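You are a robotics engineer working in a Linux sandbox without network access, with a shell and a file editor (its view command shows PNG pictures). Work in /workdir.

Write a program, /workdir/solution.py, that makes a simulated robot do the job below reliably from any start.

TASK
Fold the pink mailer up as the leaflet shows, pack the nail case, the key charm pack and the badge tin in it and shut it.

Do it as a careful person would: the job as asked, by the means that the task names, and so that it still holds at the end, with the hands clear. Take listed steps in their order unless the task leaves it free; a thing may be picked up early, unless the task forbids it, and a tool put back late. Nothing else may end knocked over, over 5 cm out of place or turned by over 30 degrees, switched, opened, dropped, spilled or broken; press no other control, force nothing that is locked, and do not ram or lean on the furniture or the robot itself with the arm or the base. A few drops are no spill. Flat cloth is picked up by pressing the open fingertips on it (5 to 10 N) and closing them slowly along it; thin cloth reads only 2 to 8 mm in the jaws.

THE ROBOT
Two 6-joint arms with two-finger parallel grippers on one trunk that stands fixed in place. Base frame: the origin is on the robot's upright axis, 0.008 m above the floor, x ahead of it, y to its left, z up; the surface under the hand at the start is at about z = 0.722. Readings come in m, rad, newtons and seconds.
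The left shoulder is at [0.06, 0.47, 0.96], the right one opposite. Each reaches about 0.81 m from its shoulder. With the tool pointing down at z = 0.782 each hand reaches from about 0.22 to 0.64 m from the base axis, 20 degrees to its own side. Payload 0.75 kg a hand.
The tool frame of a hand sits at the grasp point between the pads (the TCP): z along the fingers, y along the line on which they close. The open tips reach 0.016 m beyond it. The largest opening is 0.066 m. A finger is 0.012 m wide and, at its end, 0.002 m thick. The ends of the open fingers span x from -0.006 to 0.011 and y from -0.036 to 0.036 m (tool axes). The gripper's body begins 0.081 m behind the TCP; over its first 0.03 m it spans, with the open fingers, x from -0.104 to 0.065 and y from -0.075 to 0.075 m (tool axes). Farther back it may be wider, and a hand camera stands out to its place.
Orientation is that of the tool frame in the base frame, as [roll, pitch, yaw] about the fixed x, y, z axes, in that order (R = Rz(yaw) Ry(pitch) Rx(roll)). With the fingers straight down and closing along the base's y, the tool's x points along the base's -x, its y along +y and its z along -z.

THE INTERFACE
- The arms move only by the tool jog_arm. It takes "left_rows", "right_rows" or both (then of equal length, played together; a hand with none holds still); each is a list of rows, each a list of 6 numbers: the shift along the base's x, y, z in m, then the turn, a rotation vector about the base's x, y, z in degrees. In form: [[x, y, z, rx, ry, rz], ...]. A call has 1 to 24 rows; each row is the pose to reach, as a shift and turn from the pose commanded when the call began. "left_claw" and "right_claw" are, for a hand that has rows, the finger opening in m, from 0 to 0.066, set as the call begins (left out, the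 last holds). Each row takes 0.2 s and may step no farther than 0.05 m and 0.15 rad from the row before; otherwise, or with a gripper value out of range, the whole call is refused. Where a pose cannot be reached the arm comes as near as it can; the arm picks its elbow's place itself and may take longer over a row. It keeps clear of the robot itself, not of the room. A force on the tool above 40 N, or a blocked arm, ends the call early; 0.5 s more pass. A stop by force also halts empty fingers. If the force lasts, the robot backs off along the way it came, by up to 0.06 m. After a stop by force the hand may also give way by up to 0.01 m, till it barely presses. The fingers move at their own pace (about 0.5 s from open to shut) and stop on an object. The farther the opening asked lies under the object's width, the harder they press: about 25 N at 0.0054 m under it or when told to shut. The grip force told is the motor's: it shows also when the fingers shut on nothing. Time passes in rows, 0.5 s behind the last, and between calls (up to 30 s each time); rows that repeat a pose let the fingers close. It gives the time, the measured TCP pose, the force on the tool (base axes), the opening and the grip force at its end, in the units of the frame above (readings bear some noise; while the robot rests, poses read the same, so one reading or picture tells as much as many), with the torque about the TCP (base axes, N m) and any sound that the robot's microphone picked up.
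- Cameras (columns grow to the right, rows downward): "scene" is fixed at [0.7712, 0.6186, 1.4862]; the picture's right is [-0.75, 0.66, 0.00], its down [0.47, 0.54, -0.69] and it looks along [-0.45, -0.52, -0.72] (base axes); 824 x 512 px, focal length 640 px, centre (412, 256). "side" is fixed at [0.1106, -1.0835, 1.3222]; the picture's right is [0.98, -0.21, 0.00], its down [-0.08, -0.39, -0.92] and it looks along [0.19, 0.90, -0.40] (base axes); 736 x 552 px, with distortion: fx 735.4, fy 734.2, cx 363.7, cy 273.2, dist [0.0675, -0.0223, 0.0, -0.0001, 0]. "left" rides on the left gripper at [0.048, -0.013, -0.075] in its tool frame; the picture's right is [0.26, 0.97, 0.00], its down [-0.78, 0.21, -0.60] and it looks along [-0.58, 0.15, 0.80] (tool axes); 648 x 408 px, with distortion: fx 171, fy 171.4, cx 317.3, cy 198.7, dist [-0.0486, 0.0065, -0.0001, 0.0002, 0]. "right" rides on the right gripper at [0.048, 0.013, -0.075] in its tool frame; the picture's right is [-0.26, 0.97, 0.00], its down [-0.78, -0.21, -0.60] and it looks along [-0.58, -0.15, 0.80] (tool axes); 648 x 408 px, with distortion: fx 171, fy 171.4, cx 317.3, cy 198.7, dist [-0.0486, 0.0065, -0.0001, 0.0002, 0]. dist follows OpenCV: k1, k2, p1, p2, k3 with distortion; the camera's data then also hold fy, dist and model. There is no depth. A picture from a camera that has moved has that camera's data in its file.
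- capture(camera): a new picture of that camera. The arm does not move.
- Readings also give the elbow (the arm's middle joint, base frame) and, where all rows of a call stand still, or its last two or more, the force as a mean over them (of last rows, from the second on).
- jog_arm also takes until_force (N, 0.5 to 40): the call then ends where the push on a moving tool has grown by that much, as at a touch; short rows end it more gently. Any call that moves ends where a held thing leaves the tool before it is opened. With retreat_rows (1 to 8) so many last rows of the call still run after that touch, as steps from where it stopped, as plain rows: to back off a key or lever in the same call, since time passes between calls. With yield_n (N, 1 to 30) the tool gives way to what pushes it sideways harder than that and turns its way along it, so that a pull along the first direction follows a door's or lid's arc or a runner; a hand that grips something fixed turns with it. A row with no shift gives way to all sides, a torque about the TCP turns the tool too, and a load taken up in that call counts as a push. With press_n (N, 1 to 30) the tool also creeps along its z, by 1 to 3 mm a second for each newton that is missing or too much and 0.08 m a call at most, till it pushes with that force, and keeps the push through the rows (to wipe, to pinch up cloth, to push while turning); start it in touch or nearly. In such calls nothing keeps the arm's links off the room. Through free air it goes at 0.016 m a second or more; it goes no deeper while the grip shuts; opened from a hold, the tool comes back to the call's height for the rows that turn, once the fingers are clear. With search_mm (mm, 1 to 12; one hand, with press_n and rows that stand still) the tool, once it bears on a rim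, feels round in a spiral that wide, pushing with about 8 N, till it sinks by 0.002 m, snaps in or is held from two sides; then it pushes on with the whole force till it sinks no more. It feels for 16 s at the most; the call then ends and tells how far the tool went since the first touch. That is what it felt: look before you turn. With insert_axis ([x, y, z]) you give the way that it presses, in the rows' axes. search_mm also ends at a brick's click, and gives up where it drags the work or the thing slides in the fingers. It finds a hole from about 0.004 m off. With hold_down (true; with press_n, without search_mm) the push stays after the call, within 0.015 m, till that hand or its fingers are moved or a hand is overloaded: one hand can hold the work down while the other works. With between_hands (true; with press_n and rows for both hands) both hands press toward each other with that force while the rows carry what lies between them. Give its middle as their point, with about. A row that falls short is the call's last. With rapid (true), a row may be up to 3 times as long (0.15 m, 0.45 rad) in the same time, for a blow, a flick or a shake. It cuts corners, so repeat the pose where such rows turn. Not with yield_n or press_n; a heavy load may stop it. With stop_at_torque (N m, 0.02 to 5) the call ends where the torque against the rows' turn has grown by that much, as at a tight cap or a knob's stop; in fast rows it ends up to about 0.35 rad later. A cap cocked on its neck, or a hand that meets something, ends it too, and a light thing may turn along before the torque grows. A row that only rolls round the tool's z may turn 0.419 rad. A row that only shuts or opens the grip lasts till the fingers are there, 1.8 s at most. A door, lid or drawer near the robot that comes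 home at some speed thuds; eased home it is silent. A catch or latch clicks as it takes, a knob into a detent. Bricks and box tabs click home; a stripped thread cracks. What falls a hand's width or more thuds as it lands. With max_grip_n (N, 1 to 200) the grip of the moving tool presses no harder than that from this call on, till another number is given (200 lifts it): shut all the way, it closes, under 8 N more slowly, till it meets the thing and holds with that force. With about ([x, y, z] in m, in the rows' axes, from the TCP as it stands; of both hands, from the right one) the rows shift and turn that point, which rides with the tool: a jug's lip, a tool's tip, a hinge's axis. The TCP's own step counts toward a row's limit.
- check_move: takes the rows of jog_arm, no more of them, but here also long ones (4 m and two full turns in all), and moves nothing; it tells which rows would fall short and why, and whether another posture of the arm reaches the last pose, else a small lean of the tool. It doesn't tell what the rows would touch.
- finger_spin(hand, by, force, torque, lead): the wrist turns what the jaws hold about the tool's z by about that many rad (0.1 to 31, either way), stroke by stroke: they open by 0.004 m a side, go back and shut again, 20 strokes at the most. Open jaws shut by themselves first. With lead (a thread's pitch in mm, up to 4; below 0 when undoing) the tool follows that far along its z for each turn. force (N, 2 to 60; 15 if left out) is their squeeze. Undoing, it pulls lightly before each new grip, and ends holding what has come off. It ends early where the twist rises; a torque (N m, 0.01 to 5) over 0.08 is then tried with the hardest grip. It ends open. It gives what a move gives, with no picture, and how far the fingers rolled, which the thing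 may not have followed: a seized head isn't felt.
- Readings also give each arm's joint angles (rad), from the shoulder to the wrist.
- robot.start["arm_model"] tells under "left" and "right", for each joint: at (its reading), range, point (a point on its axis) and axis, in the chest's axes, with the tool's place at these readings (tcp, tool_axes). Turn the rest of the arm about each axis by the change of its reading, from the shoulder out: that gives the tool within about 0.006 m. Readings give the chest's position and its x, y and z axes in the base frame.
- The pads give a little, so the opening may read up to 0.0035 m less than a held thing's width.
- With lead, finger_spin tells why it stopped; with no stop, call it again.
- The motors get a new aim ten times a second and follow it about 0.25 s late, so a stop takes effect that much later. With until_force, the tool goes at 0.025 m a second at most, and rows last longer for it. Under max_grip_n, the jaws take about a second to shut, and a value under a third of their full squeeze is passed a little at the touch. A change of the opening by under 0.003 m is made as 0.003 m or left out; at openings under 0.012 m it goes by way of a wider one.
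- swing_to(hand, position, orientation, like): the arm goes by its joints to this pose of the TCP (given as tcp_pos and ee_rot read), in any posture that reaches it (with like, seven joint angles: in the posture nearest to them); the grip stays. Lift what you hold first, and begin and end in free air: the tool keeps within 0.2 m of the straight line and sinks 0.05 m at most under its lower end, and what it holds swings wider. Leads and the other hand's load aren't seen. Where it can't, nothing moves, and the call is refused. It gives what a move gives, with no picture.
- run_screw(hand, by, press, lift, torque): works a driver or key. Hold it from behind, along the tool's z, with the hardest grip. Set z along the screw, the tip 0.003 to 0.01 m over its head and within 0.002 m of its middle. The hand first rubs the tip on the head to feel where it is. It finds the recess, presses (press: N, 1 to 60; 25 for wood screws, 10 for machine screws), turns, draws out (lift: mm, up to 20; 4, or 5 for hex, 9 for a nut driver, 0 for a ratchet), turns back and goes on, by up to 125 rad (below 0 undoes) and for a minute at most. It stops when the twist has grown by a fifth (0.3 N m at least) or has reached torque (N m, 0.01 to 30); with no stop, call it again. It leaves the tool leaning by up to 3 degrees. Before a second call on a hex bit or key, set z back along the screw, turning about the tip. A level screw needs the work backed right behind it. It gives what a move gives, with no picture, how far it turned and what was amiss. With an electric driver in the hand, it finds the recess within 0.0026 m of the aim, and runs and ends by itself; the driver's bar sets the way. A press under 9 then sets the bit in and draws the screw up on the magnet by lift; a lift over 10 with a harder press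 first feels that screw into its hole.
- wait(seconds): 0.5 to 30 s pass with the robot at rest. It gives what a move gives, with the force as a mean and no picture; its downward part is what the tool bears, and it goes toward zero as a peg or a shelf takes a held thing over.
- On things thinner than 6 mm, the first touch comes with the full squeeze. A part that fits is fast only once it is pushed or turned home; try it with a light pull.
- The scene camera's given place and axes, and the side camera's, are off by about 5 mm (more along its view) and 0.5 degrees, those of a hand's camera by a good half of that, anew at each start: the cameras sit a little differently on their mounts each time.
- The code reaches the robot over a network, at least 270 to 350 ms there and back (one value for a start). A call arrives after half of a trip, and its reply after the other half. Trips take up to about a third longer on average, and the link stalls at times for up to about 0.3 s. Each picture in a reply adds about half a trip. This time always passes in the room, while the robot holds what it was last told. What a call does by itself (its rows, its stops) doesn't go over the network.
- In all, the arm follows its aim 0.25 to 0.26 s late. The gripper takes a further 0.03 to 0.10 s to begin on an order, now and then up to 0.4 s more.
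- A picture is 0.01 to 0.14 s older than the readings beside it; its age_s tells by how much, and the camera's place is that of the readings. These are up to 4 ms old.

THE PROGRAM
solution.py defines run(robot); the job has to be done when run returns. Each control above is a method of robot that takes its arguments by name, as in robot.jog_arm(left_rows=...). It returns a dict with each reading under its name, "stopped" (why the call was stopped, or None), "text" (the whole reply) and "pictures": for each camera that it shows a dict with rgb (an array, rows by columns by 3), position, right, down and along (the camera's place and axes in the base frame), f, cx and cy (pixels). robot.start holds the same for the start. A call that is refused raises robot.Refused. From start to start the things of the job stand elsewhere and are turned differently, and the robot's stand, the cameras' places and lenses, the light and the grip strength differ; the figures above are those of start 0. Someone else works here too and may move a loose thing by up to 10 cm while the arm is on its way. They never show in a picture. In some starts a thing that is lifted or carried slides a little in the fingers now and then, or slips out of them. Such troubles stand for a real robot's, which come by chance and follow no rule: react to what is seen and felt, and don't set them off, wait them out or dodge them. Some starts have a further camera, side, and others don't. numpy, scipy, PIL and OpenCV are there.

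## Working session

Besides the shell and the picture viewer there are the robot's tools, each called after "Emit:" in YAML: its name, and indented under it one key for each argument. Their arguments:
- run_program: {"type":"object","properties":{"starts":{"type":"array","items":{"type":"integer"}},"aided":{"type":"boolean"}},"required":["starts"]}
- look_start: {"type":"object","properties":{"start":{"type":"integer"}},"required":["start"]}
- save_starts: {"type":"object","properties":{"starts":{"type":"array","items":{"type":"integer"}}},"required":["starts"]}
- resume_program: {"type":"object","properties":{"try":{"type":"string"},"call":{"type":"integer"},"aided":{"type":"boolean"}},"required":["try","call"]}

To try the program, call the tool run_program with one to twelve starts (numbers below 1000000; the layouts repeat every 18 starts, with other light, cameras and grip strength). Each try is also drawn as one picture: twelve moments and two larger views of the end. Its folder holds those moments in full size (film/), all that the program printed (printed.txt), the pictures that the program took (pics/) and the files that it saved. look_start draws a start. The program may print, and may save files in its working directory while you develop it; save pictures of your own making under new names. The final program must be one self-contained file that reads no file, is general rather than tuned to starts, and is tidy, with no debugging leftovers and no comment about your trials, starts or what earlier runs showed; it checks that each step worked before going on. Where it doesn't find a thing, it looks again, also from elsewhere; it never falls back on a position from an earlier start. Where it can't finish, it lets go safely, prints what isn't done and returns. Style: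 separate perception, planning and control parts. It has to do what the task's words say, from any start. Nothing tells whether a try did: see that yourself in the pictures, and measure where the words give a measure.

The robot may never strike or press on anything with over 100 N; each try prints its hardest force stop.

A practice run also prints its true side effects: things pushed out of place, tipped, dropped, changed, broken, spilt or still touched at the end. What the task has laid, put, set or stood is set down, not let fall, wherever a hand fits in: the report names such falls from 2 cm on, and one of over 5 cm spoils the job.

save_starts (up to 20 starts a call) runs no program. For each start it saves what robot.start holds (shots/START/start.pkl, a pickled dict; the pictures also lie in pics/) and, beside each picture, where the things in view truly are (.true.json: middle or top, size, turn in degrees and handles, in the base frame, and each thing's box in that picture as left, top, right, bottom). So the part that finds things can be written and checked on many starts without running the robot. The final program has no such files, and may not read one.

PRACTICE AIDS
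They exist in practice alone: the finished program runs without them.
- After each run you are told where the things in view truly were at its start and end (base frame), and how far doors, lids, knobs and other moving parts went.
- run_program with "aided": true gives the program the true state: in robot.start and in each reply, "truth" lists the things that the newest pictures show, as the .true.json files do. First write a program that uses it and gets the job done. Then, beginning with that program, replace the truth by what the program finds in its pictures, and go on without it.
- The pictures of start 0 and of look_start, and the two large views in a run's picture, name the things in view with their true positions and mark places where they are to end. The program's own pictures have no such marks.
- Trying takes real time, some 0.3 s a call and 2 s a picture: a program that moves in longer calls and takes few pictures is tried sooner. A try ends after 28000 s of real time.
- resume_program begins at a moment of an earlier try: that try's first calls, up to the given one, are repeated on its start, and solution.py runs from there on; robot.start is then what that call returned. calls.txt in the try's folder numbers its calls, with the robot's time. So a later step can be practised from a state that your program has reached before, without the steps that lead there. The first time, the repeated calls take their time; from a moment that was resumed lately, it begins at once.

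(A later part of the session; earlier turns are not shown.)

```bash
cd /workdir && wc -l src/*.py dev/*.py && cat dev/build.sh dev/o
```

```text
   118 src/10_kin.py
   123 src/20_model.py
   256 src/30_control.py
   441 src/40_vision.py
   219 src/50_plan.py
   482 src/60_job.py
    21 dev/a1.py
    13 dev/a2.py
    26 dev/a3.py
    11 dev/a4.py
    32 dev/a5.py
    17 dev/a6.py
    26 dev/cl.py
    25 dev/cmdest.py
    92 dev/devlib.py
    46 dev/dry.py
    15 dev/e1.py
     4 dev/e10.py
    25 dev/e11.py
     9 dev/e12.py
     7 dev/e13.py
    17 dev/e14.py
    11 dev/e15.py
     9 dev/e16.py
    13 dev/e17.py
     4 dev/e18.py
    22 dev/e2.py
    23 dev/e3.py
    20 dev/e4.py
    24 dev/e5.py
    35 dev/e6.py
    37 dev/e7.py
    39 dev/e8.py
    40 dev/e9.py
    27 dev/ed.py
    61 dev/flatfit.py
    31 dev/geo.py
    19 dev/handview.py
    27 dev/kin.py
    11 dev/lg.py
    85 dev/lib0.py
     9 dev/ll.py
    17 dev/mont.py
    20 dev/ortho.py
     8 dev/ortho2.py
    12 dev/pf.py
    25 dev/pre.py
    22 dev/s1.py
    10 dev/showlog.py
   100 dev/sim.py
    17 dev/survey.py
    47 dev/tipfit.py
    10 dev/tr.py
  2860 total
#!/bin/bash
# build.sh [experiment.py [checkpoint.pkl]]
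cd /workdir
cat src/*.py > solution.py
if [ -n "$1" ]; then cat dev/devlib.py $1 >> solution.py; fi
if [ -n "$2" ]; then echo "STATE='$(base64 -w0 $2)'" >> solution.py; fi
python3 -m py_compile solution.py
#!/bin/bash
cd /workdir; n=$(ls runs | tail -1 | cut -c1-3); for d in runs/${n}_*; do echo "== $d"; cat $d/out.txt | cut -c1-${1:-220}; done
```

```bash
cd /workdir && cat src/10_kin.py src/20_model.py
```

```text
import contextlib
import copy
import re

import cv2
import numpy as np
from scipy.optimize import least_squares
from scipy.spatial.transform import Rotation

# ----------------------------------------------------------------------------
# Geometry and arm kinematics
# ----------------------------------------------------------------------------

MM = 1e-3
HANDS = ("left", "right")
SIDE = {"left": 1, "right": -1}
U, V, UP = np.eye(3)
DOWN = np.diag([-1.0, 1.0, -1.0])
TIP = np.array([0.0033, 0, 0.016])
UPPER_ARM = (0.05955, 0.3)
FOREARM = 0.3
WRIST_TO_TCP = 0.1997
JOINT_LOW = np.array([-3.05, -1.81, 0.035, -3.05, -1.83, -3.05])
JOINT_HIGH = np.array([3.05, 1.221, 3.10, 3.05, 2.19, 3.05])
HAND_CORNERS = np.array([(x, y * s, z) for s in (1, -1) for x, y, z in (
    (25, 75, -81), (25, 75, -105), (-25, 75, -81), (-25, 75, -105), (65, 25, -72), (65, 25, -105),
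    (-104, 22, -98), (-114, 22, -120))]) * MM
PLATFORM_X, PLATFORM_Z = 0.179, 0.861


def sin(degrees):
    return np.sin(np.radians(degrees))


def cos(degrees):
    return np.cos(np.radians(degrees))


def rot(axis, angle):
    """Rotation matrix about the x (0), y (1) or z (2) axis; the angle is in rad."""
    c, s = np.cos(angle), np.sin(angle)
    if axis == 0:
        return np.array([[1, 0, 0], [0, c, -s], [0, s, c]])
    if axis == 1:
        return np.array([[c, 0, s], [0, 1, 0], [-s, 0, c]])
    return np.array([[c, -s, 0], [s, c, 0], [0, 0, 1]])


def rx(degrees):
    return rot(0, np.radians(degrees))


def ry(degrees):
    return rot(1, np.radians(degrees))


def rz(degrees):
    return rot(2, np.radians(degrees))


def exp_rot(vector):
    return cv2.Rodrigues(np.asarray(vector, float))[0]


def log_rot(matrix):
    return Rotation.from_matrix(matrix).as_rotvec()


def shoulder(hand):
    return np.array([0.06, 0.47 * SIDE[hand], 0.96])


def chain(hand, q):
    """Places of shoulder, elbow, wrist and TCP, the six joint axes and the tool's axes."""
    r1 = rot(2, q[0])
    r2 = r1 @ rot(1, q[1])
    r3 = r2 @ rot(1, q[2])
    r4 = r3 @ rot(2, q[3])
    r5 = r4 @ rot(1, q[4])
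    base = shoulder(hand)
    elbow = base + r2 @ [UPPER_ARM[0], 0, UPPER_ARM[1]]
    wrist = elbow + r3[:, 2] * FOREARM
    tcp = wrist + r5[:, 2] * WRIST_TO_TCP
    axes = np.array([r1[:, 2], r1[:, 1], r1[:, 1], r3[:, 2], r4[:, 1], r5[:, 2]])
    return np.array([base, elbow, wrist, tcp]), axes, r5 @ rot(2, q[5])


def forward(hand, q):
    points, _, tool = chain(hand, q)
    return points[3], tool


def meets_platform(hand, q):
    tcp, tool = forward(hand, q)
    corners = tcp + HAND_CORNERS @ tool.T
    return bool(np.any((corners[:, 0] < PLATFORM_X) & (corners[:, 2] < PLATFORM_Z)))


def jacobian(hand, q):
    points, axes, _ = chain(hand, q)
    return np.vstack([np.cross(axes, points[3] - points[[0, 0, 1, 2, 2, 2]]).T, axes.T])


def inverse(hand, tcp, tool, bent=1):
    """Joint angles for a TCP pose, elbow up and wrist bent forward (1) or back (-1); None beyond reach."""
    wrist = tcp - tool[:, 2] * WRIST_TO_TCP - shoulder(hand)
    upper, bend = np.hypot(*UPPER_ARM), np.arctan2(*UPPER_ARM)
    span = np.linalg.norm(wrist)
    if not 0.05 < span < upper + FOREARM - 1e-4:
        return None
    q1 = np.arctan2(wrist[1], wrist[0])
    lift = np.arccos((upper ** 2 + span ** 2 - FOREARM ** 2) / (2 * upper * span))
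    q2 = np.arctan2(np.hypot(wrist[0], wrist[1]), wrist[2]) - lift - bend
    q3 = np.pi + bend - np.arccos((upper ** 2 + FOREARM ** 2 - span ** 2) / (2 * upper * FOREARM))
    m = (rot(2, q1) @ rot(1, q2 + q3)).T @ tool
    return np.array([q1, q2, q3, np.arctan2(bent * m[1, 2], bent * m[0, 2]), bent * np.arccos(np.clip(m[2, 2], -1, 1)),
                     np.arctan2(bent * m[2, 1], -bent * m[2, 0])])


# ----------------------------------------------------------------------------
# The mailer: a tree of flat panels. Its frame has u toward the lid, v to the
# left and z up from the table; lengths are in mm and angles in degrees.
# ----------------------------------------------------------------------------

CARD = 3.0
BASE_U, BASE_V = 59.0, 98.4
WALL = 63.0
EAR_V = 95.0
INNER_V = BASE_V + WALL + 7
LID_V = 86.8
LID_U = BASE_U + WALL
TUCK_U = 236.4
THINGS = {"nail case": (82, 44, 17), "key charm pack": (70, 48, 18), "badge tin": (54, 54, 18)}


def mirrored(half):
    """An outline that is symmetric in v, from its left half."""
    return list(half) + [(u, -v) for u, v in reversed(half)]


def mailer_panels():
    """name -> (parent, a point of the crease, its axis, outline in the flat blank)."""
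    panels = {
        "base": (None, (0, 0), (0, 0), mirrored([(BASE_U, BASE_V), (-BASE_U, BASE_V)])),
        "front": ("base", (-BASE_U, 0), (0, 1),
                  mirrored([(-BASE_U, EAR_V), (-LID_U, EAR_V), (-LID_U, 10.5), (-114.6, 7.4), (-111.7, 2)])),
        "back": ("base", (BASE_U, 0), (0, -1), mirrored([(LID_U, EAR_V), (BASE_U, EAR_V)])),
        "lid": ("back", (LID_U, 0), (0, -1), mirrored([(TUCK_U, LID_V), (LID_U, LID_V)])),
        "tuck": ("lid", (TUCK_U, 0), (0, -1),
                 mirrored([(293, 64), (291.6, 71), (287.5, 77.5), (281, 82), (274, 83.8), (TUCK_U, 83.8)])),
    }
    ear = [(62, EAR_V), (119.5, EAR_V), (117, 124), (103, 149.5), (66, 149.5), (62.5, 146)]
    wing = [(124, LID_V), (228.5, LID_V), (210, 141), (171.5, 141), (152, 128), (134, 111), (129.5, 104), (125.5, 95)]
    for hand, s in SIDE.items():
        def own(points, flip=1, s=s):
            return [(u * flip, v * s) for u, v in points][::s * flip]
        outer, top = BASE_V + WALL, INNER_V
        panels.update({
            hand + " front ear": ("front", (0, s * EAR_V), (s, 0), own(ear, -1)),
            hand + " back ear": ("back", (0, s * EAR_V), (s, 0), own(ear)),
            hand + " wing": ("lid", (0, s * LID_V), (s, 0), own(wing)),
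            hand + " outer": ("base", (0, s * BASE_V), (s, 0),
                              own([(-60.4, BASE_V), (60.4, BASE_V), (60.4, outer), (-60.4, outer)])),
            hand + " top": (hand + " outer", (0, s * outer), (s, 0),
                            own([(-56.5, outer), (56.5, outer), (56.5, top), (-56.5, top)])),
            hand + " inner": (hand + " top", (0, s * top), (s, 0),
                              own([(-56.5, top), (56.5, top), (53.5, 229), (-53.5, 229)])),
        })
    return panels


PANELS = mailer_panels()


def panel_frames(folds):
    """name -> (R, t): takes a point of the flat blank (z from its mid-plane) to the mailer's frame."""
    frames = {"base": (np.eye(3), np.array([0, 0, CARD / 2]))}
    for name, (parent, point, axis, _) in PANELS.items():
        if parent:
            r, t = frames[parent]
            turn = rx(folds.get(name, 0) * axis[0]) if axis[0] else ry(folds.get(name, 0) * axis[1])
            crease = np.array([*point, 0.0])
            frames[name] = (r @ turn, t + r @ (crease - turn @ crease))
    return frames


def stacked_frames(folds):
    return [np.array(part) for part in zip(*panel_frames(folds).values())]


def rest_angle(bent):
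    """Where a crease springs back to after it was bent so far."""
    return max(0.0, 0.55 * (bent - 8))


def rim_samples():
    """Points on the panels' rims in the flat blank: their places, outward normals and panel numbers."""
    found = []
    for number, (_, _, _, outline) in enumerate(PANELS.values()):
        for a, b in zip(np.array(outline), np.roll(outline, -1, 0)):
            length = np.linalg.norm(b - a)
            along = (b - a) / length
            for p in a + along * np.arange(2.5, length - 2, 4)[:, None]:
                on_tab = abs(p[1]) > 228 and 17 < abs(p[0]) < 45
                if not on_tab:
                    found.append([*p, 0, along[1], -along[0], 0, number])
    found = np.array(found)
    return found[:, :3], found[:, 3:6], found[:, 6].astype(int)


def panel_map():
    """The flat blank as a picture of panel numbers, a cell to a mm, with the base's middle at MAP_MIDDLE."""
    cells = np.full((2 * MAP_MIDDLE + 1,) * 2, 255, np.uint8)
    for number, (_, _, _, outline) in enumerate(PANELS.values()):
        cv2.fillPoly(cells, [np.int32(np.round(outline) + MAP_MIDDLE)], number)
    return cells


def hangs_on(name, crease):
    return name is not None and (name == crease or hangs_on(PANELS[name][0], crease))


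MAP_MIDDLE = 300
PANEL_MAP = panel_map()
CREASES = list(PANELS)[1:]
HANGS_ON = np.array([[hangs_on(name, crease) for crease in CREASES] for name in PANELS])
CREASE_POINTS = np.array([[*PANELS[name][1], 0] for name in CREASES], float)
CREASE_AXES = np.array([[*PANELS[name][2], 0] for name in CREASES], float)
RIM_POINTS, RIM_NORMALS, RIM_PANELS = rim_samples()


def meets_card(frames, eye, rays):
    """Which of the rays from the eye meet the mailer; all in its frame."""
    r, t = frames
    start = np.einsum("pij,pi->pj", r, eye - t).astype(np.float32)[..., None]
    ways = r.transpose(0, 2, 1).astype(np.float32) @ rays.T.astype(np.float32)
    reach = -start[:, 2:] / np.where(ways[:, 2:] == 0, np.float32(1e-9), ways[:, 2:])
    cells = np.clip(start[:, :2] + ways[:, :2] * reach + (MAP_MIDDLE + 0.5), 0, 2 * MAP_MIDDLE).astype(int)
    return ((PANEL_MAP[cells[:, 1], cells[:, 0]] == np.arange(len(r))[:, None]) & (reach[:, 0] > 0)).any(0)
```

```bash
cd /workdir && cat src/30_control.py
```

```text
# ----------------------------------------------------------------------------
# Control: true fingertip paths -> jog rows, with the joints' sag and friction fed forward
# ----------------------------------------------------------------------------

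ROW_TIME = 0.2
SAG = np.array([0, 3.1, 1.85, 14, 8, 50]) * 1e-3
FRICTION = np.array([3.0, 7.6, 7.7, 2.7, 3.6, 3.8]) * 1e-3
FRICTION_BY_LOAD = np.array([0, 1.4, 0, 0, 0, 0]) * 1e-3
STIFFNESS = np.array([150, 265, 260, 100, 150, 50])
OPEN = 66


class Trouble(Exception):
    """A step that cannot be done as planned."""


def gravity_load(hand, q):
    points, axes, tool = chain(hand, q)
    pivots = points[[0, 0, 1, 2, 2, 2]]
    lumps = ((points[1], 1.0, 2), (points[2], 0.5, 3), (points[2] + tool @ [-0.01, 0, 0.09], 0.8, 6))
    load = np.zeros(6)
    for place, mass, carriers in lumps:
        lever = place - pivots[:carriers]
        load[:carriers] += 9.8 * mass * (lever[:, 0] * axes[:carriers, 1] - lever[:, 1] * axes[:carriers, 0])
    return load


class Arm:
    """One arm's calibration and state. A pose is (place of the fingertips' middle, tool axes)."""

    def __init__(self, hand, reply):
        self.hand = hand
        self.offset = np.zeros(6)
        self.mount = np.zeros(6)
        self.read(reply)
        self.take_over()

    def read(self, reply):
        self.tcp = np.array(reply[self.hand + "_tcp_pos"])
        self.tool = Rotation.from_euler("xyz", reply[self.hand + "_ee_rot"]).as_matrix()
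        self.angles = reply[self.hand + "_joint angles"]
        self.bent = 1 if self.angles[5] >= 0 else -1
        self.q = inverse(self.hand, self.tcp, self.tool, self.bent)
        self.force = np.array(reply.get(self.hand + "_mean force", reply[self.hand + "_ft_force"]))
        self.width = reply[self.hand + "_grip_width"] / MM
        self.squeeze = reply[self.hand + "_finger_force"]

    def halt(self):
        """After a stop the robot commands what holds the measured pose; that is known only roughly."""
        self.command = forward(self.hand, self.q - SAG * gravity_load(self.hand, self.q))
        self.adrift = True

    def take_over(self, keep_aim=False):
        """Goes on from the measured pose; an aim that is kept is taken up again with the next move."""
        self.halt()
        self.slack = keep_aim
        if not keep_aim:
            self.aim = self.q
            self.lean = np.zeros(6)
            self.push = np.zeros(3)

    def true_pose(self, q):
        tcp, tool = forward(self.hand, q + self.offset)
        return tcp + tool @ TIP, tool

    @property
    def pose(self):
        return self.true_pose(self.q)

    @property
    def aimed(self):
        return self.true_pose(self.aim)

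    def joints(self, pose):
        """The joint readings that give a true pose; None where the arm cannot get there."""
        q = inverse(self.hand, pose[0] - pose[1] @ TIP, pose[1], self.bent)
        if q is None:
            return None
        q = q - self.offset
        inside = np.all(q > JOINT_LOW + 0.02) and np.all(q < JOINT_HIGH - 0.02)
        return q if inside and q[2] > 0.36 and abs(q[4]) > 0.12 and not meets_platform(self.hand, q) else None

    def ease(self, pose):
        """How far a pose is from the arm's limits, in rad; negative where the arm cannot get there."""
        q = self.joints(pose)
        return -1 if q is None else min(*(q - JOINT_LOW), *(JOINT_HIGH - q), q[2] - 0.36, abs(q[4]) - 0.12)

    def push_torque(self, q):
        lever = forward(self.hand, q)[1] @ TIP
        return jacobian(self.hand, q).T @ np.r_[self.push, np.cross(lever, self.push)]

    def command_for(self, q, lean):
        load = gravity_load(self.hand, q)
        lead = lean * (FRICTION + FRICTION_BY_LOAD * abs(load)) - SAG * load
        if self.push.any():
            lead = lead + self.push_torque(q) / STIFFNESS
        return forward(self.hand, q + lead)


def blend(a, b, t):
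    return a[0] + (b[0] - a[0]) * t, exp_rot(log_rot(b[1] @ a[1].T) * t) @ a[1]


def gap(a, b):
    return np.linalg.norm(b[0] - a[0]), np.linalg.norm(log_rot(b[1] @ a[1].T))


class Rig:
    """Both arms and the cameras."""

    def __init__(self, robot):
        self.robot = robot
        self.reply = robot.start
        self.arms = {hand: Arm(hand, robot.start) for hand in HANDS}

    def __getitem__(self, hand):
        return self.arms[hand]

    def note(self, reply):
        self.reply = reply
        for arm in self.arms.values():
            arm.read(reply)

    def anchor(self, hand, **posture):
        """Makes the commanded pose known, by a swing to where the hand stands in free air."""
        arm = self[hand]
        command = arm.command_for(arm.q, np.zeros(6))
        angles = Rotation.from_matrix(command[1]).as_euler("xyz")
        self.note(self.robot.swing_to(hand=hand, position=command[0].tolist(), orientation=angles.tolist(), **posture))
        arm.take_over()
        arm.command, arm.adrift = command, False

    def bend_wrist(self, hand, bent):
        """Changes to the posture with the wrist bent forward (1) or back (-1), out on the hand's own side."""
        arm = self[hand]
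        if arm.bent != bent:
            s = SIDE[hand]
            self.travel({hand: arm.true_pose(np.radians([-15 * s, -15, 125, -90 * s, 25, 90 * s]))})
            like = np.array(arm.angles)
            like[[4, 6]] -= np.pi * np.sign(like[[4, 6]])
            like[5] *= -1
            self.anchor(hand, like=like.tolist())

    def sample(self, paths, speed, turn_speed):
        """Rows (aimed joints, friction lean, command) for each hand; waypoints are passed together."""
        rows = {h: [(self[h].aim, self[h].lean, self[h].command)] for h in paths}
        now = {h: self[h].aimed for h in paths}

        def add(states):
            new = {h: (q, lean, self[h].command_for(q, lean)) for h, (q, lean) in states.items()}
            parts = max(max(np.divide(gap(rows[h][-1][2], new[h][2]), (0.048, 0.14))) for h in new)
            for h, (q, lean, command) in new.items():
                last = rows[h][-1][2]
                rows[h] += [(q, lean, blend(last, command, t)) for t in np.linspace(0, 1, int(parts) + 2)[1:]]

        for k in range(max(map(len, paths.values()))):
            goal = {h: path[min(k, len(path) - 1)] for h, path in paths.items()}
            seconds = max(max(np.divide(gap(now[h], goal[h]), (speed, turn_speed))) for h in paths)
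            count = int(seconds / ROW_TIME + 0.8) or 1
            for i in range(1, count + 1):
                states, sharp = {}, False
                for h in paths:
                    q = self[h].joints(blend(now[h], goal[h], i / count))
                    if q is None or abs(q - rows[h][-1][0]).max() > 2:
                        raise Trouble(f"the {h} hand cannot reach {np.round(goal[h][0], 3)}")
                    step = q - rows[h][-1][0]
                    lean = np.clip(rows[h][-1][1] + step / 0.001, -1, 1)
                    sharp |= bool(np.any((abs(lean - rows[h][-1][1]) * abs(step))[1:3] > 0.008))
                    states[h] = (q, lean)
                if sharp and i == 1:
                    add({h: (rows[h][-1][0], states[h][1]) for h in paths})
                add(states)
            now = goal
        return {h: r[1:] for h, r in rows.items()}

    def move(self, paths, speed=0.15, turn_speed=0.65, claws=None, dwell=0, holding=False, **options):
        """Takes each hand's fingertips through its poses; the claws (mm) are set as the move begins."""
        paths = {h: [p] if isinstance(p, tuple) else list(p) for h, p in paths.items()}
        claws, moving = claws or {}, list(paths)
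        for h, arm in self.arms.items():
            if h in claws or arm.slack:
                paths.setdefault(h, [arm.aimed])
        rows = {h: r + r[-1:] * dwell for h, r in self.sample(paths, speed, turn_speed).items()}
        openings = {h + "_claw": round(float(np.clip(width, 0, OPEN)) * MM, 4) for h, width in claws.items()}
        again = True
        while any(rows.values()):
            why = self.play({h: r[:24] for h, r in rows.items()}, {**options, **(openings if again else {})})
            again = "left the tool" in why and not holding
            if again:
                rows = self.rest_of(rows, why)
            elif why:
                for hand, arm in self.arms.items():
                    arm.take_over(keep_aim=hand not in moving)
                raise Trouble(why)
            else:
                rows = {h: r[24:] for h, r in rows.items()}

    def play(self, rows, options):
        """One jog; gives why it ended early, if it did."""
        for h, own in rows.items():
            tcp, tool = self[h].command
            options[h + "_rows"] = [np.r_[p - tcp, np.degrees(log_rot(r @ tool.T))].tolist() for _, _, (p, r) in own]
        try:
            self.note(self.robot.jog_arm(**options))
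        except self.robot.Refused as refusal:
            raise Trouble(f"a move was refused: {refusal}") from refusal
        for h, own in rows.items():
            self[h].aim, self[h].lean, self[h].command = own[-1]
            self[h].slack = False
        return self.reply["stopped"] or ("a hand fell short" if "out of reach" in self.reply["text"] else "")

    def rest_of(self, rows, why):
        """The rows that go on from a stop, for both hands, since it set both commands to the measured poses."""
        told = re.search(r"row (\d+)", why)
        rows = {h: r[min(int(told[1]) if told else 24, len(r)) - 1:] for h, r in rows.items()}
        count = max(map(len, rows.values()))
        for h, arm in self.arms.items():
            own = rows.get(h, [(arm.aim, arm.lean, arm.command)] * count)
            arm.halt()
            rows[h] = [(*own[0][:2], blend(arm.command, own[0][2], share)) for share in (0.34, 0.67)] + own
        return rows

    def travel(self, paths, claws=None, speed=0.22, **options):
        """Goes through free air from pose to pose by the joints, so that the wrists turn the way they can."""
        dense = {}
        for hand, path in paths.items():
            arm = self[hand]
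            stops = [arm.aim] + [arm.joints(p) for p in ([path] if isinstance(path, tuple) else path)]
            if any(q is None for q in stops):
                raise Trouble(f"the {hand} hand cannot reach its work")
            dense[hand] = [arm.true_pose(q) for a, b in zip(stops, stops[1:])
                           for q in np.linspace(a, b, int(abs(b - a).max() / 0.36) + 2)[1:]]
        self.move(dense, speed, claws=claws, **options)

    def claw(self, hand, width, **options):
        self.move({}, claws={hand: width}, dwell=1, **options)

    def wait(self, seconds):
        self.note(self.robot.wait(seconds=seconds))

    def press(self, forces, **options):
        """Leans the hands down on what they touch with so many newtons, till they are told 0."""
        for hand, force in forces.items():
            arm = self[hand]
            arm.push = np.array([0, 0, -force])
            arm.lean = np.tanh(arm.push_torque(arm.aim) / 0.4)
        self.move({hand: self[hand].aimed for hand in forces}, dwell=2, **options)

    def look(self, name):
        """A new picture; a hand's camera is placed by that arm's calibration."""
        view = View(self.robot.capture(camera=name)["pictures"][name], name)
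        if name in HANDS:
            view.ride(self[name])
        return view
```

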